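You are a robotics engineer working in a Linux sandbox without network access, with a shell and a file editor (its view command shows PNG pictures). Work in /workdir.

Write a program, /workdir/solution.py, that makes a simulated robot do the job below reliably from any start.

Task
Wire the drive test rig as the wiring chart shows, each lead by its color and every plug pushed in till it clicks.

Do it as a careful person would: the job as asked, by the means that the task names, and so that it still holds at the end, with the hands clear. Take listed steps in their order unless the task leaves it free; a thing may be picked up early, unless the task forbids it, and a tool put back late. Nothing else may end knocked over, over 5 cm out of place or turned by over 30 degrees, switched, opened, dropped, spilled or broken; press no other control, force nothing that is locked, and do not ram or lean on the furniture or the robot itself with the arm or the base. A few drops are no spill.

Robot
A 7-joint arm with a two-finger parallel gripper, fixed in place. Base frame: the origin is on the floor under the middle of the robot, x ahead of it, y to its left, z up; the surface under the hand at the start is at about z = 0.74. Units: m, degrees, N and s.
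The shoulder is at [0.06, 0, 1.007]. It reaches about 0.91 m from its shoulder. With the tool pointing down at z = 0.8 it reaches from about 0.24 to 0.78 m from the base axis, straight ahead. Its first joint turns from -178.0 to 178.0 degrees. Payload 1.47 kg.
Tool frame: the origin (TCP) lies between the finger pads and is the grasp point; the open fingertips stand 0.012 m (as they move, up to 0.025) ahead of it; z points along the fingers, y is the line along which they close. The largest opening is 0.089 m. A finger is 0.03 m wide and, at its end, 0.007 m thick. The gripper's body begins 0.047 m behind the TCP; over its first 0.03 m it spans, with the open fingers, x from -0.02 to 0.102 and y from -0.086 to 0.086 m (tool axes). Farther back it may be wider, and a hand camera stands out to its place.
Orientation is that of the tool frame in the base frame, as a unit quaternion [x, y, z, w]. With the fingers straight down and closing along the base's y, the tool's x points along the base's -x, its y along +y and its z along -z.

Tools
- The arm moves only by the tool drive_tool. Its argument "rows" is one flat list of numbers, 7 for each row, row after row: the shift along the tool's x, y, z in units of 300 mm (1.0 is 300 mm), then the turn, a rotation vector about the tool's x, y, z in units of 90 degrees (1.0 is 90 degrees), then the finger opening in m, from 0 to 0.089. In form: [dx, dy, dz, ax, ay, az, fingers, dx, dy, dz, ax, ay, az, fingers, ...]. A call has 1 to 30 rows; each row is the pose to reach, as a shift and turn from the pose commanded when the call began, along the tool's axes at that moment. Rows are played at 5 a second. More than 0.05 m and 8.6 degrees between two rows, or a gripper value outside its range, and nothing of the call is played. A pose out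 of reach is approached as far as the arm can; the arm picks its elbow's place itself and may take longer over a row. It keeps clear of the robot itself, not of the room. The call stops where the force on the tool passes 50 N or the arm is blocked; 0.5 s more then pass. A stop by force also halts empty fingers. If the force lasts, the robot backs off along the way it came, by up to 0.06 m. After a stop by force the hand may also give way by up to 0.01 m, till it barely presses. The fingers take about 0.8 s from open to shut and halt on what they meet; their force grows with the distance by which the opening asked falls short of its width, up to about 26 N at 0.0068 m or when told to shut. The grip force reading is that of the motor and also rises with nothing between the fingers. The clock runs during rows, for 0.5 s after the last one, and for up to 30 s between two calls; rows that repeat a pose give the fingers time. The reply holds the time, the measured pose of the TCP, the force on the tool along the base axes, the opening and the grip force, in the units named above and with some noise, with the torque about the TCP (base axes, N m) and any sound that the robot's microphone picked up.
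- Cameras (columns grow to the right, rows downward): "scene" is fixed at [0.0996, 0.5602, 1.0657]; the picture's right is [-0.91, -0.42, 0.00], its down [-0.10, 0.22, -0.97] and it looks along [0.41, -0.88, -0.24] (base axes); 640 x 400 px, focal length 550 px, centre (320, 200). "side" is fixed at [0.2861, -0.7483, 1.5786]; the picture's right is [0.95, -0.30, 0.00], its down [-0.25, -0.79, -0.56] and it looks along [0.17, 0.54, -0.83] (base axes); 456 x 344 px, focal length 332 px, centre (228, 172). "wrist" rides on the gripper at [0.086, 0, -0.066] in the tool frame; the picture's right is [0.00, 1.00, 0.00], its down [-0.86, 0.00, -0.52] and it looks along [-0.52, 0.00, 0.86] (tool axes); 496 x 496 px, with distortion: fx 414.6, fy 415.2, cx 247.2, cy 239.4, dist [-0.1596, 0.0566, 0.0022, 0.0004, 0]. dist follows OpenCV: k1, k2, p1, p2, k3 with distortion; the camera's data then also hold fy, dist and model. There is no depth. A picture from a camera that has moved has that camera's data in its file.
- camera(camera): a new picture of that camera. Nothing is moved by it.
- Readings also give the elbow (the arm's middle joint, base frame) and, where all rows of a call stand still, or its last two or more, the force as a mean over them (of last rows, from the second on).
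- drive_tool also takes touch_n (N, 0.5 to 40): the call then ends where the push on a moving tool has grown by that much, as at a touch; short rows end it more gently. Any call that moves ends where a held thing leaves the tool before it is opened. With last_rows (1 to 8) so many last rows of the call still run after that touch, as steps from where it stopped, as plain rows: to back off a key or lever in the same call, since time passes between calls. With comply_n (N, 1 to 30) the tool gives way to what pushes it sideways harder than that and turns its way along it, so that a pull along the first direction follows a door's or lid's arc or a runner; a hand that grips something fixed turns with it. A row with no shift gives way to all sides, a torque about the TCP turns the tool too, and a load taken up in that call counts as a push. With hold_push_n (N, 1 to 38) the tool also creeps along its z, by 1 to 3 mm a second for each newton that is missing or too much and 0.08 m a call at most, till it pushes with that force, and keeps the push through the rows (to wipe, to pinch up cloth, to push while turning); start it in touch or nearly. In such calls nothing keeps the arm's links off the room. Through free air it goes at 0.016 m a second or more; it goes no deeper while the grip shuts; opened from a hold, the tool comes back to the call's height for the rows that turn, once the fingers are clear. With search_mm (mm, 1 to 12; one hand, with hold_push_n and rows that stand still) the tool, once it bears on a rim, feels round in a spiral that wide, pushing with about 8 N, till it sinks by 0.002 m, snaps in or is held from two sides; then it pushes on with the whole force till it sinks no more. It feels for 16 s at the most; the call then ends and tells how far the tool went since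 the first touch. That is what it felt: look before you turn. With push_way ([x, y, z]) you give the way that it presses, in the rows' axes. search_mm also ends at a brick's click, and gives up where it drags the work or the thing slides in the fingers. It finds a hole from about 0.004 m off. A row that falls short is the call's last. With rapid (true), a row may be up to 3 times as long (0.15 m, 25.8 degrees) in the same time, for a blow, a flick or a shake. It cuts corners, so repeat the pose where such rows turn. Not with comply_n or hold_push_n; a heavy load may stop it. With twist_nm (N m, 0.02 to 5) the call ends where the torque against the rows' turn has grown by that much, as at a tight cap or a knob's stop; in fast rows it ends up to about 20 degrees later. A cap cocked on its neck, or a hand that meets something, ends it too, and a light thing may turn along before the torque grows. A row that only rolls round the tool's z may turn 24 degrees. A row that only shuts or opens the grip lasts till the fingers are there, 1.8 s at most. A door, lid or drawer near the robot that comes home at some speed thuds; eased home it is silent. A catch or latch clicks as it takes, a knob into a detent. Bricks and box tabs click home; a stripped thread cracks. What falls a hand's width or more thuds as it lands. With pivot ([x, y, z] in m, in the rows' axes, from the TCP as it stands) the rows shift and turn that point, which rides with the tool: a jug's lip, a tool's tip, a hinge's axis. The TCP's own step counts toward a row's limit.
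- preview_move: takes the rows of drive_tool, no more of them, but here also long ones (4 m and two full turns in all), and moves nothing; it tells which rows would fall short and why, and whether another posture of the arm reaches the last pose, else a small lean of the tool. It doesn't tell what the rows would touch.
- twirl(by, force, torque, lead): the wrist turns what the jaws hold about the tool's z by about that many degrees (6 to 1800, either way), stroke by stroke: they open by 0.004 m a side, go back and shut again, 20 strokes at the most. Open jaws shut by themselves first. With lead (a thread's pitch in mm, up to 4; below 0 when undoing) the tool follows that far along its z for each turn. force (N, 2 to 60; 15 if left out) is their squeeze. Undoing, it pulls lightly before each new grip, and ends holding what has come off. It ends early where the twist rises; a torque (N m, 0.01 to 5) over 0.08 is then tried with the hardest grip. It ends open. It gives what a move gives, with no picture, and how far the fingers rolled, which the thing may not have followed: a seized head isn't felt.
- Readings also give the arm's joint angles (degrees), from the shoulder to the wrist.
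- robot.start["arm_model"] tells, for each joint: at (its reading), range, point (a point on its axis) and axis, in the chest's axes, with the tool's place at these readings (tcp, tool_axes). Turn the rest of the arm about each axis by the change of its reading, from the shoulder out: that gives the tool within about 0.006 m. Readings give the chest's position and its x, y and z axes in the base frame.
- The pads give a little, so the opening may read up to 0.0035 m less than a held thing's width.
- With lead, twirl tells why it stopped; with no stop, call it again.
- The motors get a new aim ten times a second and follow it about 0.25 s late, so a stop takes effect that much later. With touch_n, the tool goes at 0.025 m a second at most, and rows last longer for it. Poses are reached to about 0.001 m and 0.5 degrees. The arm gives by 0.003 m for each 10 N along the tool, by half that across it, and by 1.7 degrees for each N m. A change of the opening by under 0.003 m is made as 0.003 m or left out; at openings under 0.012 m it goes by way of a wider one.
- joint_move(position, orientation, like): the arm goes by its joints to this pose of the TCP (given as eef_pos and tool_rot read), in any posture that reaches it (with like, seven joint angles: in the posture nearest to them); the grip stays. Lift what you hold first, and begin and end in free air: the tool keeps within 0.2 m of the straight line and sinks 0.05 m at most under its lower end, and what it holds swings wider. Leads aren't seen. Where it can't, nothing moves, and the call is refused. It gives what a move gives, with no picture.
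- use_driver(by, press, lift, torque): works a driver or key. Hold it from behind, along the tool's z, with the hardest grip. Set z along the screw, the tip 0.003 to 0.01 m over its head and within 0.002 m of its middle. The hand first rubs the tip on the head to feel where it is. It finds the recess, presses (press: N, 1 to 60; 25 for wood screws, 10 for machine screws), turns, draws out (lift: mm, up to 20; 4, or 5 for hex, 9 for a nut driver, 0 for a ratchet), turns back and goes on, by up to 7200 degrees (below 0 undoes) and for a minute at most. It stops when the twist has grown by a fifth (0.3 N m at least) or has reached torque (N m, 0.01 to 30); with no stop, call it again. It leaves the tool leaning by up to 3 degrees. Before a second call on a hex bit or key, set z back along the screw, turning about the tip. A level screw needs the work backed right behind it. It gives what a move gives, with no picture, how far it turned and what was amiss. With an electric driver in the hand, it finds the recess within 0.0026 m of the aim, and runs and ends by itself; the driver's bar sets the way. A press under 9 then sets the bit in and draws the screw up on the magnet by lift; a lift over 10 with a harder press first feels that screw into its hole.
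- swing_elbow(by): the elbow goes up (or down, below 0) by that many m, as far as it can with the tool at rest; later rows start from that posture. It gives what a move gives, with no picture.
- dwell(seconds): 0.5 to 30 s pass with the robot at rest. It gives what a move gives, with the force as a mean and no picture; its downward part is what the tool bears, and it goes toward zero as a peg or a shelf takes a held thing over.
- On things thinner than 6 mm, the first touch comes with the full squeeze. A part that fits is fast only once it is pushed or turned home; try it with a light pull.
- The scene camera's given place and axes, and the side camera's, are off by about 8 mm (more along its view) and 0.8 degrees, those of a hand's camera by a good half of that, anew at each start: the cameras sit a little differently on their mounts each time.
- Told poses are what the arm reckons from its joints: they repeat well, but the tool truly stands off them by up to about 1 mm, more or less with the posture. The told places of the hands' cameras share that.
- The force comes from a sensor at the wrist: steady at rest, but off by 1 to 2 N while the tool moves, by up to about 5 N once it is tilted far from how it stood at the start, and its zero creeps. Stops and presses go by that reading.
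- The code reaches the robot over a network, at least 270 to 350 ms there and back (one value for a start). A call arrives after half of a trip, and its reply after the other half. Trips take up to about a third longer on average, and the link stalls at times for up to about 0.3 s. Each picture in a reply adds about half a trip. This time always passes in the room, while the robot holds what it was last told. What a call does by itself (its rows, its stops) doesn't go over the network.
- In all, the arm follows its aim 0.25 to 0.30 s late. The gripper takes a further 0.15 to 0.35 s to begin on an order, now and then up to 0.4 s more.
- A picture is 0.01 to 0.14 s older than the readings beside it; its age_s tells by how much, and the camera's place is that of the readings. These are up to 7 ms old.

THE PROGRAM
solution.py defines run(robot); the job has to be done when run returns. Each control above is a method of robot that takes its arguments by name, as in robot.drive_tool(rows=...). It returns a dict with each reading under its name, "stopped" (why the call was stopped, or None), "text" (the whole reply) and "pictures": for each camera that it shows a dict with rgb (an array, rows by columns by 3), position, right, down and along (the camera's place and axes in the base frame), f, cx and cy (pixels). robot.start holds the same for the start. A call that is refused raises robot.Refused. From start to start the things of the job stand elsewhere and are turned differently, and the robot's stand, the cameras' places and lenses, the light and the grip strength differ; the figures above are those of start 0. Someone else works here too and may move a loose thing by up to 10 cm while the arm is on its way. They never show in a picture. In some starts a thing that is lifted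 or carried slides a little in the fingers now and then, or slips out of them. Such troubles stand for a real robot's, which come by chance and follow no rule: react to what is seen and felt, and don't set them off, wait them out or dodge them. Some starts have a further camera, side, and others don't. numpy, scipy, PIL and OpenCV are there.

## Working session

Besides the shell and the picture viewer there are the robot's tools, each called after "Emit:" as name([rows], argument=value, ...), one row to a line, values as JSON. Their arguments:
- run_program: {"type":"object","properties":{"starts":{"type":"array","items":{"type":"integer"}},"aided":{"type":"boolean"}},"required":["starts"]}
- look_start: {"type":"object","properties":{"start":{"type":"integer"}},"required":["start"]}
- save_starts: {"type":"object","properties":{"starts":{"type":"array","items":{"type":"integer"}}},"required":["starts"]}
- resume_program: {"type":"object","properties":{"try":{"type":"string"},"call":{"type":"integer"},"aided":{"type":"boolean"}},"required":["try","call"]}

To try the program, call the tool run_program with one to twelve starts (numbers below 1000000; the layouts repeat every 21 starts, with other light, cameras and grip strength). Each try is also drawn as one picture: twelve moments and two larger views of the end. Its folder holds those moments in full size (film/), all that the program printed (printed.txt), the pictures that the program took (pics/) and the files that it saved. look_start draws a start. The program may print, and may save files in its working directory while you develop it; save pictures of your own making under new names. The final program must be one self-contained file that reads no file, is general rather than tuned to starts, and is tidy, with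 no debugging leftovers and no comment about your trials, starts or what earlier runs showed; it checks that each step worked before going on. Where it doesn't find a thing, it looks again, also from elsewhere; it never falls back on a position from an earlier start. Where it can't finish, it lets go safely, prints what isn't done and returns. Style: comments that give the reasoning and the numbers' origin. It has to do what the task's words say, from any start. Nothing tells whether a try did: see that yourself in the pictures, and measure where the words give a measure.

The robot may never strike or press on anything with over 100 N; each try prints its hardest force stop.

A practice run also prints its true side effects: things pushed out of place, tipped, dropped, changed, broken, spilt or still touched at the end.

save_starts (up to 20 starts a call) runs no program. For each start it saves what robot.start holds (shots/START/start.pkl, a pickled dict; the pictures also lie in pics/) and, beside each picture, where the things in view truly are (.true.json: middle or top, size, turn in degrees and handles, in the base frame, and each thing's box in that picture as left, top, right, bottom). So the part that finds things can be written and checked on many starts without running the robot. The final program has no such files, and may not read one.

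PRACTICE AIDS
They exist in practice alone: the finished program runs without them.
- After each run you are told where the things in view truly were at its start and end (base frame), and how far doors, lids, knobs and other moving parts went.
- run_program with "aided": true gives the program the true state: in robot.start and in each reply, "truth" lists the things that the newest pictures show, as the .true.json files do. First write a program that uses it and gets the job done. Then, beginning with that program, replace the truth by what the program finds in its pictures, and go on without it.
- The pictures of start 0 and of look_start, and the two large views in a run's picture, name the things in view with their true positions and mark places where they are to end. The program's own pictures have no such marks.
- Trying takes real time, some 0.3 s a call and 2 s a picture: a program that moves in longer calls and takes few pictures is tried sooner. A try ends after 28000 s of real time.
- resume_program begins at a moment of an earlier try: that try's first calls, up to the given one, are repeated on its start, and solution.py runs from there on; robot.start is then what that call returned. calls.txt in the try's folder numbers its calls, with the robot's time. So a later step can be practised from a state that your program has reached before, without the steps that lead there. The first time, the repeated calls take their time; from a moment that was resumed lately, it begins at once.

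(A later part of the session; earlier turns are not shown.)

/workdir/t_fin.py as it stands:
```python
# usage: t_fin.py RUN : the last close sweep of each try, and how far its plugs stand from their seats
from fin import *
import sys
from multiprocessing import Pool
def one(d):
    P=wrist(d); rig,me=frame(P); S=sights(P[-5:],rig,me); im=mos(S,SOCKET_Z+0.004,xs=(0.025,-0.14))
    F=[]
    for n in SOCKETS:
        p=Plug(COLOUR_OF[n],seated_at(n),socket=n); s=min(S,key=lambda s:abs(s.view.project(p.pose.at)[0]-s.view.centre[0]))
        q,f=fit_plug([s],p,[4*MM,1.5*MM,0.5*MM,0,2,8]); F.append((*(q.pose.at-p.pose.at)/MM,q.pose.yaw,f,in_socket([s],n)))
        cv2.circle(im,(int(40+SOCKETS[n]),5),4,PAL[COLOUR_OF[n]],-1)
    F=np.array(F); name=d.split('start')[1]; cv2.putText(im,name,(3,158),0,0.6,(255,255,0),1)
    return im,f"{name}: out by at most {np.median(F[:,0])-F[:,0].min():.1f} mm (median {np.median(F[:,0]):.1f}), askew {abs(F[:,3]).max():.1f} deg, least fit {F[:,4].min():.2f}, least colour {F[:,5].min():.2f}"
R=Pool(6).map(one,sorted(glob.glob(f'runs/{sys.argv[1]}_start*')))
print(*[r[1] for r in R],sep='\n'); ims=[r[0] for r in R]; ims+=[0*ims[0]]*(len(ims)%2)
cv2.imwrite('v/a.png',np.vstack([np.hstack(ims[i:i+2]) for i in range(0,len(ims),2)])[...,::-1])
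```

View /workdir/v/a.png

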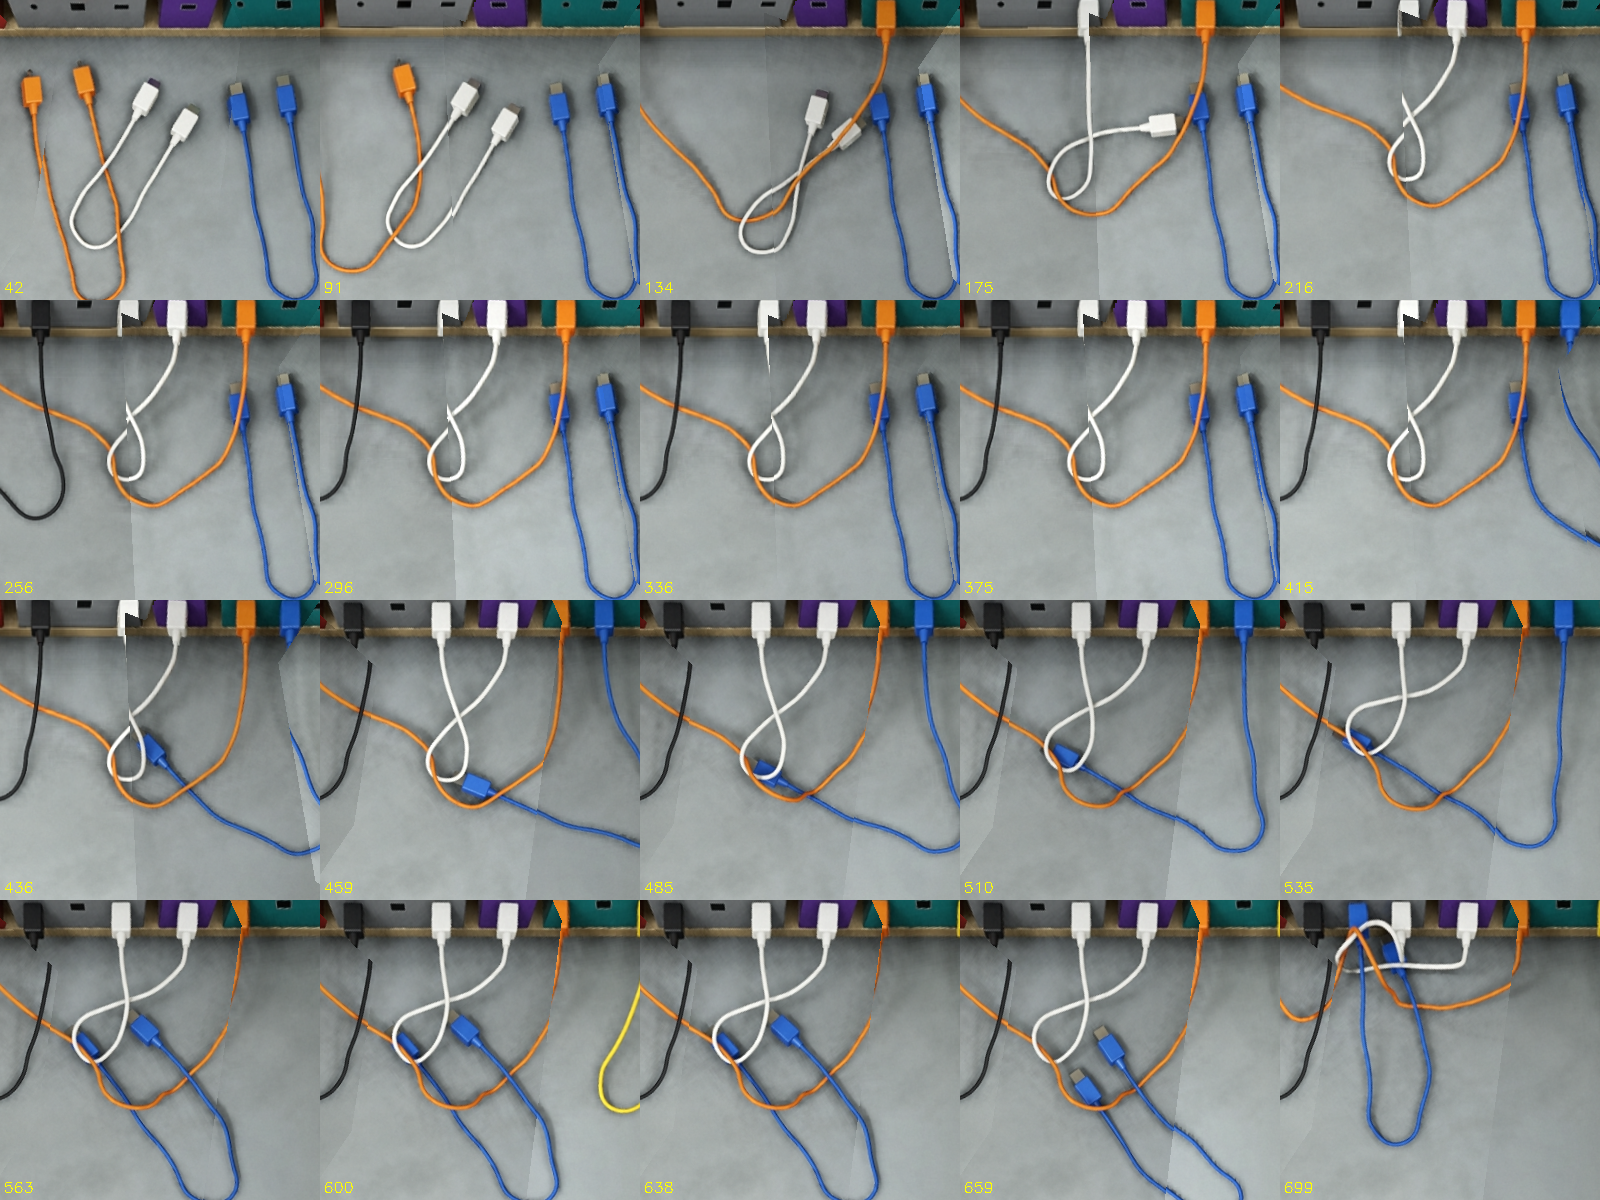

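Emit:
run_program(starts=[2100,2101,2103,2104,2105,2107,2110,2112,2116,2117,2118,2119])

```text
start 2100: the program ran to its end; ended at 1343 s after 697 calls; force stops 0; side effects: none; picture: runs/040_start2100/film.png
truly, at the start (base frame, m): red lead middle [0.282, 0.014, 0.743]; red plug middle [0.377, 0.033, 0.747], turned -93.0 degrees; red plug middle [0.375, -0.015, 0.746], turned -93.0 degrees; black lead middle [0.397, 0.023, 0.743]; black plug middle [0.496, 0.001, 0.746], turned -117.0 degrees; black plug middle [0.475, -0.042, 0.746], turned -117.0 degrees; orange lead middle [0.349, -0.193, 0.743]; orange plug middle [0.449, -0.114, 0.746], turned -65.0 degrees; orange plug middle [0.475, -0.157, 0.746], turned -64.0 degrees; white lead middle [0.363, -0.204, 0.745]; white plug middle [0.458, -0.21, 0.747], turned -110.0 degrees; white plug middle [0.444, -0.257, 0.746], turned -109.0 degrees; blue lead middle [0.338, -0.394, 0.743]; blue plug middle [0.435, -0.326, 0.746], turned -67.0 degrees; blue plug middle [0.454, -0.37, 0.746], turned -67.0 degrees; yellow lead middle [0.399, -0.478, 0.743]
truly, at the end (base frame, m): red lead middle [0.455, 0.067, 0.767]; red plug middle [0.546, 0.103, 0.782], turned -90.0 degrees; red plug middle [0.546, 0.031, 0.782], turned -90.0 degrees; black lead middle [0.452, -0.058, 0.763]; black plug middle [0.547, -0.009, 0.782], turned -90.0 degrees; black plug middle [0.547, -0.108, 0.782], turned -90.0 degrees; orange lead middle [0.451, -0.183, 0.767]; orange plug middle [0.546, -0.049, 0.783], turned -89.0 degrees; orange plug middle [0.547, -0.311, 0.782], turned -90.0 degrees; white lead middle [0.46, -0.201, 0.769]; white plug middle [0.546, -0.188, 0.782], turned -90.0 degrees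; white plug middle [0.547, -0.249, 0.782], turned -91.0 degrees; blue lead middle [0.444, -0.249, 0.769]; blue plug middle [0.549, -0.148, 0.782], turned -90.0 degrees; blue plug middle [0.549, -0.351, 0.782], turned -90.0 degrees; yellow lead middle [0.458, -0.443, 0.763]
Setback: something lay in the fingers' way.
All plugs are home.

start 2101: the program ran to its end; ended at 1081 s after 580 calls; force stops 0; side effects: none; picture: runs/040_start2101/film.png
truly, at the start (base frame, m): red lead middle [0.515, 0.43, 0.743]; red plug middle [0.611, 0.42, 0.746], turned -110.0 degrees; red plug middle [0.594, 0.375, 0.746], turned -110.0 degrees; black lead middle [0.471, 0.34, 0.743]; black plug middle [0.571, 0.326, 0.746], turned -112.0 degrees; black plug middle [0.553, 0.282, 0.746], turned -112.0 degrees; orange lead middle [0.421, 0.173, 0.742]; orange plug middle [0.543, 0.216, 0.746], turned -81.0 degrees; orange plug middle [0.55, 0.168, 0.746], turned -81.0 degrees; white lead middle [0.456, 0.071, 0.743]; white plug middle [0.552, 0.08, 0.746], turned -99.0 degrees; white plug middle [0.544, 0.033, 0.746], turned -99.0 degrees; blue lead middle [0.469, -0.059, 0.743]; blue plug middle [0.581, -0.022, 0.746], turned -84.0 degrees; blue plug middle [0.586, -0.069, 0.746], turned -84.0 degrees; yellow lead middle [0.491, -0.15, 0.743]
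truly, at the end (base frame, m): red lead middle [0.555, 0.367, 0.765]; red plug middle [0.646, 0.402, 0.782], turned -90.0 degrees; red plug middle [0.646, 0.331, 0.782], turned -90.0 degrees; black lead middle [0.552, 0.241, 0.765]; black plug middle [0.647, 0.291, 0.782], turned -90.0 degrees; black plug middle [0.647, 0.192, 0.782], turned -90.0 degrees; orange lead middle [0.54, 0.12, 0.761]; orange plug middle [0.647, 0.251, 0.782], turned -90.0 degrees; orange plug middle [0.646, -0.011, 0.782], turned -90.0 degrees; white lead middle [0.556, 0.082, 0.763]; white plug middle [0.646, 0.112, 0.782], turned -90.0 degrees; white plug middle [0.646, 0.051, 0.782], turned -90.0 degrees; blue lead middle [0.546, 0.051, 0.762]; blue plug middle [0.648, 0.152, 0.782], turned -90.0 degrees; blue plug middle [0.648, -0.051, 0.782], turned -90.0 degrees; yellow lead middle [0.557, -0.144, 0.764]
All plugs are home.

start 2103: the program ran to its end; ended at 1130 s after 610 calls; force stops 0; side effects: none; picture: runs/040_start2103/film.png
truly, at the start (base frame, m): red lead middle [0.395, 0.52, 0.743]; red plug middle [0.483, 0.559, 0.746], turned -81.0 degrees; red plug middle [0.491, 0.512, 0.746], turned -81.0 degrees; black lead middle [0.347, 0.387, 0.743]; black plug middle [0.445, 0.411, 0.746], turned -90.0 degrees; black plug middle [0.445, 0.363, 0.746], turned -90.0 degrees; orange lead middle [0.385, 0.344, 0.749]; orange plug middle [0.507, 0.355, 0.747], turned -91.0 degrees; orange plug middle [0.506, 0.307, 0.746], turned -92.0 degrees; white lead middle [0.413, 0.22, 0.743]; white plug middle [0.507, 0.199, 0.746], turned -117.0 degrees; white plug middle [0.485, 0.156, 0.746], turned -117.0 degrees; blue lead middle [0.374, 0.061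, 0.743]; blue plug middle [0.492, 0.071, 0.746], turned -97.0 degrees; blue plug middle [0.486, 0.023, 0.746], turned -97.0 degrees; yellow lead middle [0.327, -0.01, 0.743]
truly, at the end (base frame, m): red lead middle [0.455, 0.467, 0.766]; red plug middle [0.546, 0.503, 0.782], turned -90.0 degrees; red plug middle [0.546, 0.431, 0.782], turned -90.0 degrees; black lead middle [0.452, 0.341, 0.763]; black plug middle [0.547, 0.391, 0.782], turned -90.0 degrees; black plug middle [0.547, 0.292, 0.782], turned -90.0 degrees; orange lead middle [0.441, 0.226, 0.766]; orange plug middle [0.547, 0.351, 0.782], turned -90.0 degrees; orange plug middle [0.547, 0.089, 0.782], turned -90.0 degrees; white lead middle [0.456, 0.181, 0.763]; white plug middle [0.546, 0.212, 0.782], turned -90.0 degrees; white plug middle [0.546, 0.151, 0.782], turned -90.0 degrees; blue lead middle [0.446, 0.151, 0.762]; blue plug middle [0.548, 0.252, 0.782], turned -90.0 degrees; blue plug middle [0.548, 0.049, 0.782], turned -90.0 degrees; yellow lead middle [0.458, -0.043, 0.763]
All plugs are home.

start 2104: the program ran to its end; ended at 1155 s after 583 calls; force stops 0; side effects: none; picture: runs/040_start2104/film.png
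truly, at the start (base frame, m): red lead middle [0.699, 0.015, 0.743]; red plug middle [0.766, -0.054, 0.746], turned -150.0 degrees; red plug middle [0.725, -0.078, 0.746], turned -150.0 degrees; black lead middle [0.603, -0.047, 0.743]; black plug middle [0.654, -0.134, 0.746], turned -163.0 degrees; black plug middle [0.609, -0.148, 0.746], turned -163.0 degrees; orange lead middle [0.481, -0.167, 0.742]; orange plug middle [0.594, -0.228, 0.746], turned -129.0 degrees; orange plug middle [0.564, -0.265, 0.746], turned -129.0 degrees; white lead middle [0.425, -0.237, 0.743]; white plug middle [0.501, -0.296, 0.746], turned -142.0 degrees; white plug middle [0.464, -0.326, 0.746], turned -142.0 degrees; blue lead middle [0.361, -0.277, 0.743]; blue plug middle [0.42, -0.379, 0.746], turned -162.0 degrees; blue plug middle [0.375, -0.394, 0.746], turned -162.0 degrees; yellow lead middle [0.317, -0.423, 0.743]
truly, at the end (base frame, m): red lead middle [0.687, -0.098, 0.765]; red plug middle [0.777, -0.137, 0.782], turned -135.0 degrees; red plug middle [0.727, -0.188, 0.782], turned -135.0 degrees; black lead middle [0.596, -0.184, 0.765]; black plug middle [0.698, -0.216, 0.782], turned -135.0 degrees; black plug middle [0.628, -0.286, 0.782], turned -135.0 degrees; orange lead middle [0.502, -0.262, 0.76]; orange plug middle [0.67, -0.245, 0.782], turned -135.0 degrees; orange plug middle [0.484, -0.429, 0.782], turned -136.0 degrees; white lead middle [0.486, -0.3, 0.763]; white plug middle [0.572, -0.343, 0.782], turned -135.0 degrees; white plug middle [0.528, -0.386, 0.782], turned -135.0 degrees; blue lead middle [0.457, -0.314, 0.764]; blue plug middle [0.601, -0.316, 0.782], turned -135.0 degrees; blue plug middle [0.458, -0.459, 0.782], turned -135.0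 degrees; yellow lead middle [0.327, -0.461, 0.763]
All plugs are home.

start 2105: the program ran to its end; ended at 1272 s after 644 calls; force stops 0; side effects: none; picture: runs/040_start2105/film.png
truly, at the start (base frame, m): red lead middle [0.406, 0.545, 0.743]; red plug middle [0.501, 0.558, 0.746], turned -97.0 degrees; red plug middle [0.496, 0.511, 0.746], turned -97.0 degrees; black lead middle [0.461, 0.475, 0.743]; black plug middle [0.559, 0.508, 0.746], turned -100.0 degrees; black plug middle [0.551, 0.46, 0.746], turned -100.0 degrees; orange lead middle [0.433, 0.364, 0.742]; orange plug middle [0.556, 0.406, 0.746], turned -77.0 degrees; orange plug middle [0.56, 0.357, 0.746], turned -81.0 degrees; white lead middle [0.46, 0.296, 0.743]; white plug middle [0.551, 0.302, 0.746], turned -104.0 degrees; white plug middle [0.552, 0.254, 0.746], turned -103.0 degrees; blue lead middle [0.402, 0.126, 0.743]; blue plug middle [0.519, 0.141, 0.746], turned -94.0 degrees; blue plug middle [0.516, 0.093, 0.746], turned -94.0 degrees; yellow lead middle [0.425, 0.031, 0.743]
truly, at the end (base frame, m): red lead middle [0.505, 0.517, 0.765]; red plug middle [0.596, 0.553, 0.782], turned -90.0 degrees; red plug middle [0.597, 0.481, 0.782], turned -90.0 degrees; black lead middle [0.507, 0.374, 0.767]; black plug middle [0.597, 0.441, 0.782], turned -90.0 degrees; black plug middle [0.596, 0.342, 0.783], turned -90.0 degrees; orange lead middle [0.49, 0.27, 0.761]; orange plug middle [0.597, 0.401, 0.782], turned -90.0 degrees; orange plug middle [0.597, 0.139, 0.782], turned -90.0 degrees; white lead middle [0.506, 0.232, 0.763]; white plug middle [0.596, 0.262, 0.782], turned -90.0 degrees; white plug middle [0.596, 0.201, 0.782],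 turned -90.0 degrees; blue lead middle [0.496, 0.201, 0.762]; blue plug middle [0.598, 0.302, 0.782], turned -90.0 degrees; blue plug middle [0.598, 0.099, 0.782], turned -90.0 degrees; yellow lead middle [0.508, 0.007, 0.763]
Setback: the plug did not go in.
All plugs are home.

start 2107: the program ran to its end; ended at 1188 s after 633 calls; force stops 0; side effects: none; picture: runs/040_start2107/film.png
truly, at the start (base frame, m): red lead middle [0.471, 0.386, 0.743]; red plug middle [0.561, 0.421, 0.746], turned -83.0 degrees; red plug middle [0.567, 0.374, 0.746], turned -83.0 degrees; black lead middle [0.483, 0.301, 0.743]; black plug middle [0.584, 0.313, 0.746], turned -97.0 degrees; black plug middle [0.578, 0.265, 0.746], turned -97.0 degrees; orange lead middle [0.481, 0.15, 0.743]; orange plug middle [0.6, 0.201, 0.746], turned -84.0 degrees; orange plug middle [0.609, 0.15, 0.746], turned -77.0 degrees; white lead middle [0.5, 0.118, 0.744]; white plug middle [0.592, 0.089, 0.747], turned -119.0 degrees; white plug middle [0.566, 0.049, 0.746], turned -121.0 degrees; blue lead middle [0.474, -0.049, 0.743]; blue plug middle [0.584, -0.006, 0.746], turned -80.0 degrees; blue plug middle [0.592, -0.053, 0.746], turned -80.0 degrees; yellow lead middle [0.497, -0.126, 0.743]
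truly, at the end (base frame, m): red lead middle [0.555, 0.367, 0.765]; red plug middle [0.646, 0.403, 0.782], turned -90.0 degrees; red plug middle [0.646, 0.331, 0.782], turned -90.0 degrees; black lead middle [0.552, 0.241, 0.764]; black plug middle [0.646, 0.291, 0.783], turned -90.0 degrees; black plug middle [0.647, 0.192, 0.782], turned -90.0 degrees; orange lead middle [0.548, 0.109, 0.762]; orange plug middle [0.647, 0.251, 0.782], turned -89.0 degrees; orange plug middle [0.647, -0.011, 0.782], turned -90.0 degrees; white lead middle [0.576, 0.111, 0.772]; white plug middle [0.646, 0.112, 0.782], turned 90.0 degrees; white plug middle [0.646, 0.051, 0.782], turned 89.0 degrees; blue lead middle [0.546, 0.052, 0.763]; blue plug middle [0.648, 0.152, 0.782], turned -90.0 degrees; blue plug middle [0.648, -0.051, 0.782], turned -90.0 degrees; yellow lead middle [0.557, -0.144, 0.764]
Setback: the fingers shut to 6.3 mm, not on the plug's sides.
All plugs are home.

start 2110: the program ran to its end; ended at 1343 s after 680 calls; force stops 0; side effects: none; picture: runs/040_start2110/film.png
truly, at the start (base frame, m): red lead middle [0.442, 0.422, 0.743]; red plug middle [0.538, 0.432, 0.746], turned -99.0 degrees; red plug middle [0.53, 0.384, 0.746], turned -99.0 degrees; black lead middle [0.483, 0.276, 0.743]; black plug middle [0.572, 0.325, 0.746], turned -75.0 degrees; black plug middle [0.584, 0.279, 0.746], turned -75.0 degrees; orange lead middle [0.49, 0.173, 0.742]; orange plug middle [0.619, 0.178, 0.746], turned -98.0 degrees; orange plug middle [0.612, 0.131, 0.746], turned -98.0 degrees; white lead middle [0.482, 0.063, 0.743]; white plug middle [0.574, 0.09, 0.746], turned -88.0 degrees; white plug middle [0.576, 0.042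, 0.746], turned -88.0 degrees; blue lead middle [0.424, -0.031, 0.743]; blue plug middle [0.537, 0.003, 0.746], turned -85.0 degrees; blue plug middle [0.542, -0.045, 0.746], turned -85.0 degrees; yellow lead middle [0.457, -0.111, 0.743]
truly, at the end (base frame, m): red lead middle [0.555, 0.367, 0.765]; red plug middle [0.646, 0.403, 0.782], turned -90.0 degrees; red plug middle [0.646, 0.331, 0.782], turned -90.0 degrees; black lead middle [0.552, 0.241, 0.765]; black plug middle [0.647, 0.291, 0.782], turned -90.0 degrees; black plug middle [0.647, 0.192, 0.782], turned -90.0 degrees; orange lead middle [0.541, 0.12, 0.76]; orange plug middle [0.647, 0.251, 0.782], turned -90.0 degrees; orange plug middle [0.647, -0.011, 0.782], turned -90.0 degrees; white lead middle [0.555, 0.082, 0.766]; white plug middle [0.646, 0.112, 0.782], turned -90.0 degrees; white plug middle [0.646, 0.051, 0.782], turned -90.0 degrees; blue lead middle [0.545, 0.051, 0.764]; blue plug middle [0.648, 0.152, 0.782], turned -90.0 degrees; blue plug middle [0.648, -0.051, 0.782], turned -90.0 degrees; yellow lead middle [0.557, -0.144, 0.764]
Setback: the plug has slid too far back in the fingers.
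Setback: the plug has slid too far back in the fingers.
All plugs are home.

start 2112: the program ran to its end; ended at 1121 s after 605 calls; force stops 0; side effects: none; picture: runs/040_start2112/film.png
truly, at the start (base frame, m): red lead middle [0.376, 0.339, 0.743]; red plug middle [0.443, 0.412, 0.746], turned -55.0 degrees; red plug middle [0.466, 0.369, 0.746], turned -55.0 degrees; black lead middle [0.349, 0.362, 0.745]; black plug middle [0.442, 0.307, 0.747], turned -131.0 degrees; black plug middle [0.384, 0.269, 0.748], turned -140.0 degrees; orange lead middle [0.382, 0.26, 0.743]; orange plug middle [0.509, 0.236, 0.746], turned -112.0 degrees; orange plug middle [0.49, 0.191, 0.746], turned -115.0 degrees; white lead middle [0.347, 0.042, 0.744]; white plug middle [0.431, 0.092, 0.746], turned -71.0 degrees; white plug middle [0.439, 0.049, 0.746], turned -71.0 degrees; blue lead middle [0.37, -0.02, 0.744]; blue plug middle [0.483, -0.009, 0.746], turned -101.0 degrees; blue plug middle [0.487, -0.058, 0.746], turned -95.0 degrees; yellow lead middle [0.344, -0.154, 0.744]
truly, at the end (base frame, m): red lead middle [0.455, 0.367, 0.765]; red plug middle [0.546, 0.403, 0.782], turned -90.0 degrees; red plug middle [0.546, 0.331, 0.782], turned -90.0 degrees; black lead middle [0.452, 0.241, 0.764]; black plug middle [0.547, 0.291, 0.782], turned -90.0 degrees; black plug middle [0.547, 0.192, 0.782], turned -90.0 degrees; orange lead middle [0.441, 0.121, 0.762]; orange plug middle [0.546, 0.251, 0.782], turned -90.0 degrees; orange plug middle [0.547, -0.011, 0.782], turned -90.0 degrees; white lead middle [0.455, 0.082, 0.765]; white plug middle [0.546, 0.112, 0.782], turned -90.0 degrees; white plug middle [0.546, 0.051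, 0.782], turned -90.0 degrees; blue lead middle [0.445, 0.051, 0.763]; blue plug middle [0.548, 0.152, 0.782], turned -90.0 degrees; blue plug middle [0.548, -0.051, 0.782], turned -90.0 degrees; yellow lead middle [0.457, -0.143, 0.764]
Setback: something lay in the fingers' way.
All plugs are home.

start 2116: the program ran to its end; ended at 1351 s after 697 calls; force stops 0; side effects: none; picture: runs/040_start2116/film.png
truly, at the start (base frame, m): red lead middle [0.329, 0.564, 0.743]; red plug middle [0.426, 0.564, 0.746], turned -105.0 degrees; red plug middle [0.414, 0.518, 0.746], turned -105.0 degrees; black lead middle [0.398, 0.486, 0.743]; black plug middle [0.498, 0.459, 0.746], turned -124.0 degrees; black plug middle [0.471, 0.419, 0.746], turned -124.0 degrees; orange lead middle [0.311, 0.329, 0.742]; orange plug middle [0.439, 0.334, 0.746], turned -98.0 degrees; orange plug middle [0.432, 0.287, 0.746], turned -98.0 degrees; white lead middle [0.418, 0.218, 0.743]; white plug middle [0.508, 0.252, 0.746], turned -83.0 degrees; white plug middle [0.513, 0.205, 0.746], turned -83.0 degrees; blue lead middle [0.309, 0.183, 0.743]; blue plug middle [0.42, 0.222, 0.747], turned -82.0 degrees; blue plug middle [0.426, 0.174, 0.746], turned -83.0 degrees; yellow lead middle [0.397, 0.086, 0.743]
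truly, at the end (base frame, m): red lead middle [0.455, 0.517, 0.765]; red plug middle [0.546, 0.553, 0.782], turned -90.0 degrees; red plug middle [0.546, 0.481, 0.782], turned -90.0 degrees; black lead middle [0.453, 0.384, 0.763]; black plug middle [0.547, 0.441, 0.782], turned -90.0 degrees; black plug middle [0.547, 0.342, 0.782], turned -90.0 degrees; orange lead middle [0.44, 0.27, 0.762]; orange plug middle [0.547, 0.401, 0.782], turned -90.0 degrees; orange plug middle [0.546, 0.139, 0.782], turned -91.0 degrees; white lead middle [0.455, 0.228, 0.765]; white plug middle [0.546, 0.262, 0.782], turned -90.0 degrees; white plug middle [0.546, 0.201, 0.782], turned -90.0 degrees; blue lead middle [0.445, 0.202, 0.761]; blue plug middle [0.548, 0.302, 0.782], turned -90.0 degrees; blue plug middle [0.548, 0.1, 0.782], turned -91.0 degrees; yellow lead middle [0.457, 0.006, 0.764]
Setback: the plug did not go in.
All plugs are home.

start 2117: the program ran to its end; ended at 1085 s after 584 calls; force stops 0; side effects: none; picture: runs/040_start2117/film.png
truly, at the start (base frame, m): red lead middle [0.628, 0.021, 0.743]; red plug middle [0.702, -0.04, 0.746], turned -144.0 degrees; red plug middle [0.664, -0.068, 0.746], turned -144.0 degrees; black lead middle [0.481, -0.054, 0.743]; black plug middle [0.58, -0.073, 0.746], turned -115.0 degrees; black plug middle [0.56, -0.117, 0.746], turned -115.0 degrees; orange lead middle [0.508, -0.129, 0.742]; orange plug middle [0.633, -0.173, 0.746], turned -134.0 degrees; orange plug middle [0.6, -0.208, 0.746], turned -134.0 degrees; white lead middle [0.408, -0.255, 0.743]; white plug middle [0.497, -0.292, 0.746], turned -127.0 degrees; white plug middle [0.468, -0.33, 0.746], turned -128.0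 degrees; blue lead middle [0.282, -0.272, 0.743]; blue plug middle [0.382, -0.334, 0.746], turned -133.0 degrees; blue plug middle [0.349, -0.369, 0.746], turned -133.0 degrees; yellow lead middle [0.256, -0.388, 0.743]
truly, at the end (base frame, m): red lead middle [0.652, -0.063, 0.765]; red plug middle [0.742, -0.102, 0.782], turned -135.0 degrees; red plug middle [0.691, -0.153, 0.782], turned -135.0 degrees; black lead middle [0.56, -0.15, 0.763]; black plug middle [0.663, -0.18, 0.781], turned -135.0 degrees; black plug middle [0.593, -0.251, 0.782], turned -135.0 degrees; orange lead middle [0.463, -0.232, 0.761]; orange plug middle [0.635, -0.209, 0.782], turned -135.0 degrees; orange plug middle [0.449, -0.394, 0.782], turned -136.0 degrees; white lead middle [0.448, -0.267, 0.766]; white plug middle [0.536, -0.307, 0.782], turned -135.0 degrees; white plug middle [0.493, -0.351, 0.782], turned -135.0 degrees; blue lead middle [0.422, -0.279, 0.761]; blue plug middle [0.565, -0.281, 0.782], turned -134.0 degrees; blue plug middle [0.422, -0.424, 0.782], turned -136.0 degrees; yellow lead middle [0.292, -0.425, 0.764]
All plugs are home.

start 2118: the program ran to its end; ended at 1241 s after 657 calls; force stops 0; side effects: none; picture: runs/040_start2118/film.png
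truly, at the start (base frame, m): red lead middle [0.333, 0.276, 0.743]; red plug middle [0.429, 0.285, 0.746], turned -99.0 degrees; red plug middle [0.422, 0.237, 0.746], turned -99.0 degrees; black lead middle [0.372, 0.174, 0.743]; black plug middle [0.472, 0.189, 0.746], turned -95.0 degrees; black plug middle [0.468, 0.141, 0.746], turned -95.0 degrees; orange lead middle [0.321, 0.009, 0.742]; orange plug middle [0.429, 0.08, 0.746], turned -67.0 degrees; orange plug middle [0.447, 0.035, 0.746], turned -67.0 degrees; white lead middle [0.352, -0.068, 0.744]; white plug middle [0.439, -0.027, 0.746], turned -78.0 degrees; white plug middle [0.447, -0.07, 0.747], turned -76.0 degrees; blue lead middle [0.382, -0.118, 0.743]; blue plug middle [0.501, -0.122, 0.746], turned -101.0 degrees; blue plug middle [0.489, -0.168, 0.746], turned -105.0 degrees; yellow lead middle [0.345, -0.276, 0.743]
truly, at the end (base frame, m): red lead middle [0.455, 0.267, 0.765]; red plug middle [0.546, 0.303, 0.782], turned -90.0 degrees; red plug middle [0.546, 0.231, 0.782], turned -90.0 degrees; black lead middle [0.452, 0.141, 0.762]; black plug middle [0.547, 0.191, 0.782], turned -90.0 degrees; black plug middle [0.547, 0.092, 0.782], turned -90.0 degrees; orange lead middle [0.44, 0.02, 0.763]; orange plug middle [0.546, 0.151, 0.782], turned -90.0 degrees; orange plug middle [0.547, -0.111, 0.782], turned -90.0 degrees; white lead middle [0.471, 0.006, 0.764]; white plug middle [0.546, 0.013, 0.782], turned -92.0 degrees; white plug middle [0.546, -0.049, 0.782], turned -90.0 degrees; blue lead middle [0.448, -0.049, 0.763]; blue plug middle [0.548, 0.052, 0.782], turned -90.0 degrees; blue plug middle [0.548, -0.151, 0.782], turned -90.0 degrees; yellow lead middle [0.458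, -0.243, 0.764]
Setback: something lay in the fingers' way.
All plugs are home.

start 2119: the program ran to its end; ended at 1201 s after 633 calls; force stops 0; side effects: none; picture: runs/040_start2119/film.png
truly, at the start (base frame, m): red lead middle [0.367, 0.482, 0.743]; red plug middle [0.457, 0.515, 0.746], turned -85.0 degrees; red plug middle [0.462, 0.468, 0.746], turned -85.0 degrees; black lead middle [0.362, 0.335, 0.743]; black plug middle [0.444, 0.394, 0.746], turned -68.0 degrees; black plug middle [0.462, 0.35, 0.746], turned -68.0 degrees; orange lead middle [0.418, 0.245, 0.744]; orange plug middle [0.537, 0.293, 0.746], turned -77.0 degrees; orange plug middle [0.547, 0.247, 0.746], turned -78.0 degrees; white lead middle [0.459, 0.148, 0.75]; white plug middle [0.548, 0.176, 0.746], turned -86.0 degrees; white plug middle [0.552, 0.128, 0.746], turned -86.0 degrees; blue lead middle [0.375, 0.162, 0.743]; blue plug middle [0.48, 0.113, 0.746], turned -126.0 degrees; blue plug middle [0.456, 0.072, 0.746], turned -126.0 degrees; yellow lead middle [0.39, -0.023, 0.743]
truly, at the end (base frame, m): red lead middle [0.505, 0.467, 0.765]; red plug middle [0.596, 0.503, 0.782], turned -90.0 degrees; red plug middle [0.596, 0.431, 0.782], turned -90.0 degrees; black lead middle [0.501, 0.34, 0.766]; black plug middle [0.596, 0.391, 0.781], turned -90.0 degrees; black plug middle [0.597, 0.292, 0.782], turned -90.0 degrees; orange lead middle [0.49, 0.217, 0.762]; orange plug middle [0.597, 0.351, 0.782], turned -89.0 degrees; orange plug middle [0.596, 0.089, 0.782], turned -91.0 degrees; white lead middle [0.507, 0.183, 0.766]; white plug middle [0.596, 0.212, 0.782], turned -90.0 degrees; white plug middle [0.596, 0.151,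 0.782], turned -90.0 degrees; blue lead middle [0.496, 0.151, 0.762]; blue plug middle [0.598, 0.252, 0.782], turned -90.0 degrees; blue plug middle [0.598, 0.049, 0.782], turned -90.0 degrees; yellow lead middle [0.507, -0.044, 0.764]
All plugs are home.
```

```bash
cd /workdir && OMP_NUM_THREADS=1 python t_fin.py 040 && wc -l solution.py && md5sum solution.py && sed -n 1,70p solution.py
```

```text
2100: out by at most 0.4 mm (median 0.2), askew 1.3 deg, least fit 0.42, least colour 0.77
2101: out by at most 0.8 mm (median 0.2), askew 1.3 deg, least fit 0.42, least colour 0.83
2103: out by at most 0.3 mm (median 0.2), askew 1.1 deg, least fit 0.41, least colour 0.99
2104: out by at most 0.8 mm (median -0.5), askew 1.0 deg, least fit 0.39, least colour 0.76
2105: out by at most 0.4 mm (median 0.0), askew 1.1 deg, least fit 0.41, least colour 0.77
2107: out by at most 0.6 mm (median -0.2), askew 1.7 deg, least fit 0.42, least colour 0.84
2110: out by at most 1.0 mm (median 0.2), askew 1.6 deg, least fit 0.36, least colour 0.73
2112: out by at most 0.7 mm (median 1.9), askew 1.3 deg, least fit 0.43, least colour 0.47
2116: out by at most 0.9 mm (median 0.2), askew 1.2 deg, least fit 0.39, least colour 0.85
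2117: out by at most 1.5 mm (median -0.6), askew 1.9 deg, least fit 0.42, least colour 0.78
2118: out by at most 1.0 mm (median -0.0), askew 2.7 deg, least fit 0.37, least colour 0.68
2119: out by at most 0.3 mm (median 0.1), askew 1.2 deg, least fit 0.40, least colour 0.89
1748 solution.py
15b0a3f29d7051da4a57952b746ef4e7  solution.py
"""Wire the drive test rig as its wiring chart shows.

The hand camera finds the rig, is calibrated on the sockets, and then finds each plug by its
colour and shape.  A plug is taken from above by its sides, with the camera over its cable,
carried to its socket and pushed in until the latch is heard.  Each step is checked by picture,
opening, force or sound, and a step that failed is tried again from a fresh look.

Lengths are in m and angles in degrees.  The rig frame has its origin on the bench, under the
mouth of the battery's socket; x points into the sockets, y to the left and z up.
"""
from contextlib import suppress
from dataclasses import dataclass, replace
from functools import cache
from itertools import combinations, permutations, product

import cv2
import numpy as np
from numpy.lib.stride_tricks import sliding_window_view
from scipy.optimize import least_squares
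from scipy.spatial.transform import Rotation

MM = 0.001

# ---------------------------------------------------------------------------------------------
# The rig and its leads.  Sizes were measured in calibrated pictures of the hand camera.
# ---------------------------------------------------------------------------------------------

BENCH_Z = 0.74          # given with the task; the calibration refines it
SOCKET_Z = 42.5 * MM    # all sockets lie in one row on the modules' common front
MODULE_TOP = 78 * MM

# Modules: hue (None where black or grey), then from, to and depth in mm along the row.
MODULES = [(None, -34, 35, 100), (0, 50, 174, 70), (None, 189, 313, 80), (272, 328, 377, 50),
           (178, 392, 556, 80), (46, 571, 627, 60), (120, 643, 699, 60)]

# Sockets: mm to the right of the battery's.
SOCKETS = {"BATTERY OUT": 0, "POWER HUB IN": 72, "POWER HUB 1": 112, "POWER HUB 2": 152,
           "CONTROLLER PWR": 211, "CONTROLLER DATA": 251, "CONTROLLER SENS": 291,
           "GYRO OUT": 352.5, "MOTOR DRIVER PWR": 414, "MOTOR DRIVER DATA": 454,
           "MOTOR DRIVER A": 494, "MOTOR DRIVER B": 534, "MOTOR A IN": 599, "MOTOR B IN": 671}

# The wiring chart, row by row.
CHART = {"red": ("BATTERY OUT", "POWER HUB IN"),
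         "black": ("POWER HUB 1", "CONTROLLER PWR"),
         "orange": ("POWER HUB 2", "MOTOR DRIVER PWR"),
         "white": ("CONTROLLER SENS", "GYRO OUT"),
         "blue": ("CONTROLLER DATA", "MOTOR DRIVER DATA"),
         "yellow": ("MOTOR DRIVER A", "MOTOR A IN"),
         "green": ("MOTOR DRIVER B", "MOTOR B IN")}
COLOUR_OF = {socket: colour for colour, ends in CHART.items() for socket in ends}


@dataclass(frozen=True)
class Kind:
    """A kind of connector, in mm: the plug's nose and the bright rim round its socket."""
    nose: tuple             # length, width, height
    rim: tuple              # width, height
    round: bool = False
    metal: bool = True      # else the nose has the lead's colour


BARREL = Kind((10, 5.5, 5.5), (7.15, 7.15), round=True)
MOTOR = Kind((9, 10.7, 6.7), (12.3, 8.3), metal=False)
KINDS = {"red": Kind((9, 14, 8.3), (15.5, 9.9), metal=False), "black": BARREL, "orange": BARREL,
         "white": Kind((9, 12, 4.5), (13.7, 6.2)), "blue": Kind((13, 12, 8), (13.55, 9.7)),
         "yellow": MOTOR, "green": MOTOR}

# Every plug has the same body, with a conical cable boot behind it.
BODY = np.array([26, 17, 13]) * MM
BOOT = 10 * MM
```

View /workdir/v/a.png

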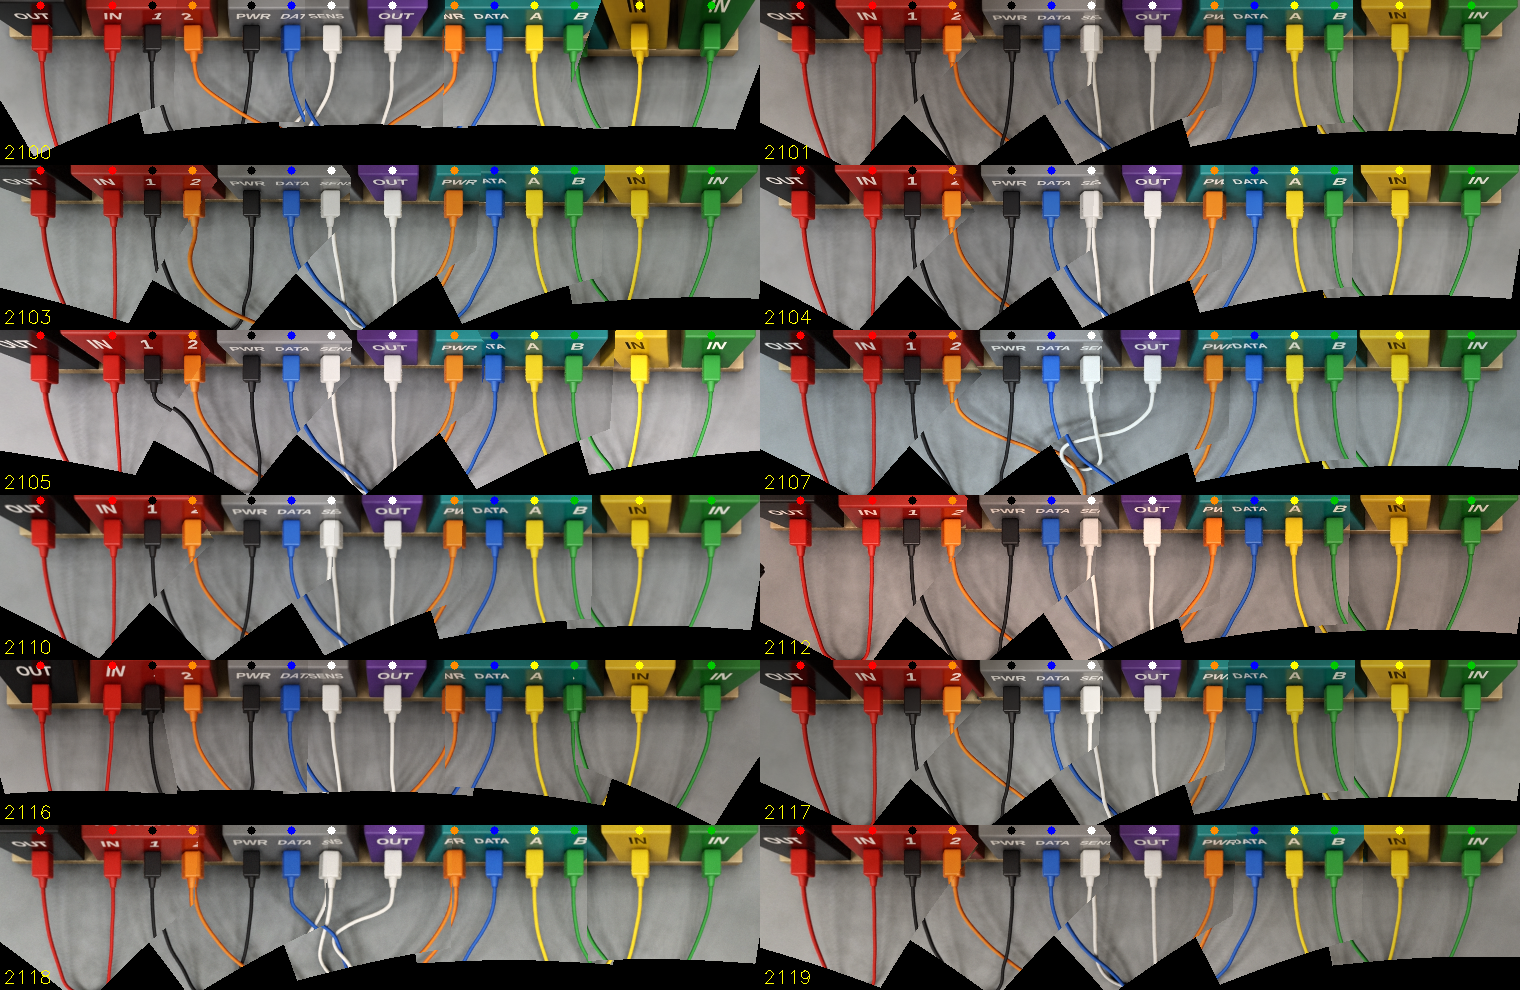

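```bash
cd /workdir && cat t_fin.py && ls -d */ | head -50
```

```text
# usage: t_fin.py RUN : the last close sweep of each try, and how far its plugs stand from their seats
from fin import *
import sys
from multiprocessing import Pool
def one(d):
    P=wrist(d); rig,me=frame(P); S=sights(P[-5:],rig,me); im=mos(S,SOCKET_Z+0.004,xs=(0.025,-0.14))
    F=[]
    for n in SOCKETS:
        p=Plug(COLOUR_OF[n],seated_at(n),socket=n); s=min(S,key=lambda s:abs(s.view.project(p.pose.at)[0]-s.view.centre[0]))
        q,f=fit_plug([s],p,[4*MM,1.5*MM,0.5*MM,0,2,8]); F.append((*(q.pose.at-p.pose.at)/MM,q.pose.yaw,f,in_socket([s],n)))
        cv2.circle(im,(int(40+SOCKETS[n]),5),4,PAL[COLOUR_OF[n]],-1)
    F=np.array(F); name=d.split('start')[1]; cv2.putText(im,name,(3,158),0,0.6,(255,255,0),1)
    return im,f"{name}: out by at most {np.median(F[:,0])-F[:,0].min():.1f} mm (median {np.median(F[:,0]):.1f}), askew {abs(F[:,3]).max():.1f} deg, least fit {F[:,4].min():.2f}, least colour {F[:,5].min():.2f}"
R=Pool(6).map(one,sorted(glob.glob(f'runs/{sys.argv[1]}_start*')))
print(*[r[1] for r in R],sep='\n'); ims=[r[0] for r in R]; ims+=[0*ims[0]]*(len(ims)%2)
cv2.imwrite('v/a.png',np.vstack([np.hstack(ims[i:i+2]) for i in range(0,len(ims),2)])[...,::-1])
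pics/
runs/
shots/
src/
src_v1/
src_v2/
src_v3/
src_v4/
src_v5/
src_v6/
src_v7/
start0/
v/
```

```bash
cd /workdir && ls runs/040_start2118 runs/040_start2117 | head -40; for d in runs/039_start* runs/040_start*; do echo "== $d"; cat $d/printed.txt; done | cut -c1-220
```

```text
runs/040_start2117:
calls.txt
film
film.png
pics
printed.txt
solution.py

runs/040_start2118:
calls.txt
film
film.png
pics
printed.txt
solution.py
== runs/039_start1050
Setback: something lay in the fingers' way.
Setback: the fingers shut to 17.7 mm, not on the plug's sides.
All plugs are home.
== runs/039_start1052
All plugs are home.
== runs/039_start1056
Setback: the plug has slid too far back in the fingers.
All plugs are home.
== runs/039_start1057
Setback: the fingers shut to 3.2 mm, not on the plug's sides.
Setback: the fingers shut to 0.0 mm, not on the plug's sides.
Setback: the fingers shut to 3.2 mm, not on the plug's sides.
All plugs are home.
== runs/039_start1058
All plugs are home.
== runs/039_start1059
All plugs are home.
== runs/039_start1061
All plugs are home.
== runs/039_start1063
All plugs are home.
== runs/039_start1064
All plugs are home.
== runs/039_start1065
All plugs are home.
== runs/039_start1067
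All plugs are home.
== runs/039_start1070
All plugs are home.
== runs/040_start2100
Setback: something lay in the fingers' way.
All plugs are home.
== runs/040_start2101
All plugs are home.
== runs/040_start2103
All plugs are home.
== runs/040_start2104
All plugs are home.
== runs/040_start2105
Setback: the plug did not go in.
All plugs are home.
== runs/040_start2107
Setback: the fingers shut to 6.3 mm, not on the plug's sides.
All plugs are home.
== runs/040_start2110
Setback: the plug has slid too far back in the fingers.
Setback: the plug has slid too far back in the fingers.
All plugs are home.
== runs/040_start2112
Setback: something lay in the fingers' way.
All plugs are home.
== runs/040_start2116
Setback: the plug did not go in.
All plugs are home.
== runs/040_start2117
All plugs are home.
== runs/040_start2118
Setback: something lay in the fingers' way.
All plugs are home.
== runs/040_start2119
All plugs are home.
```

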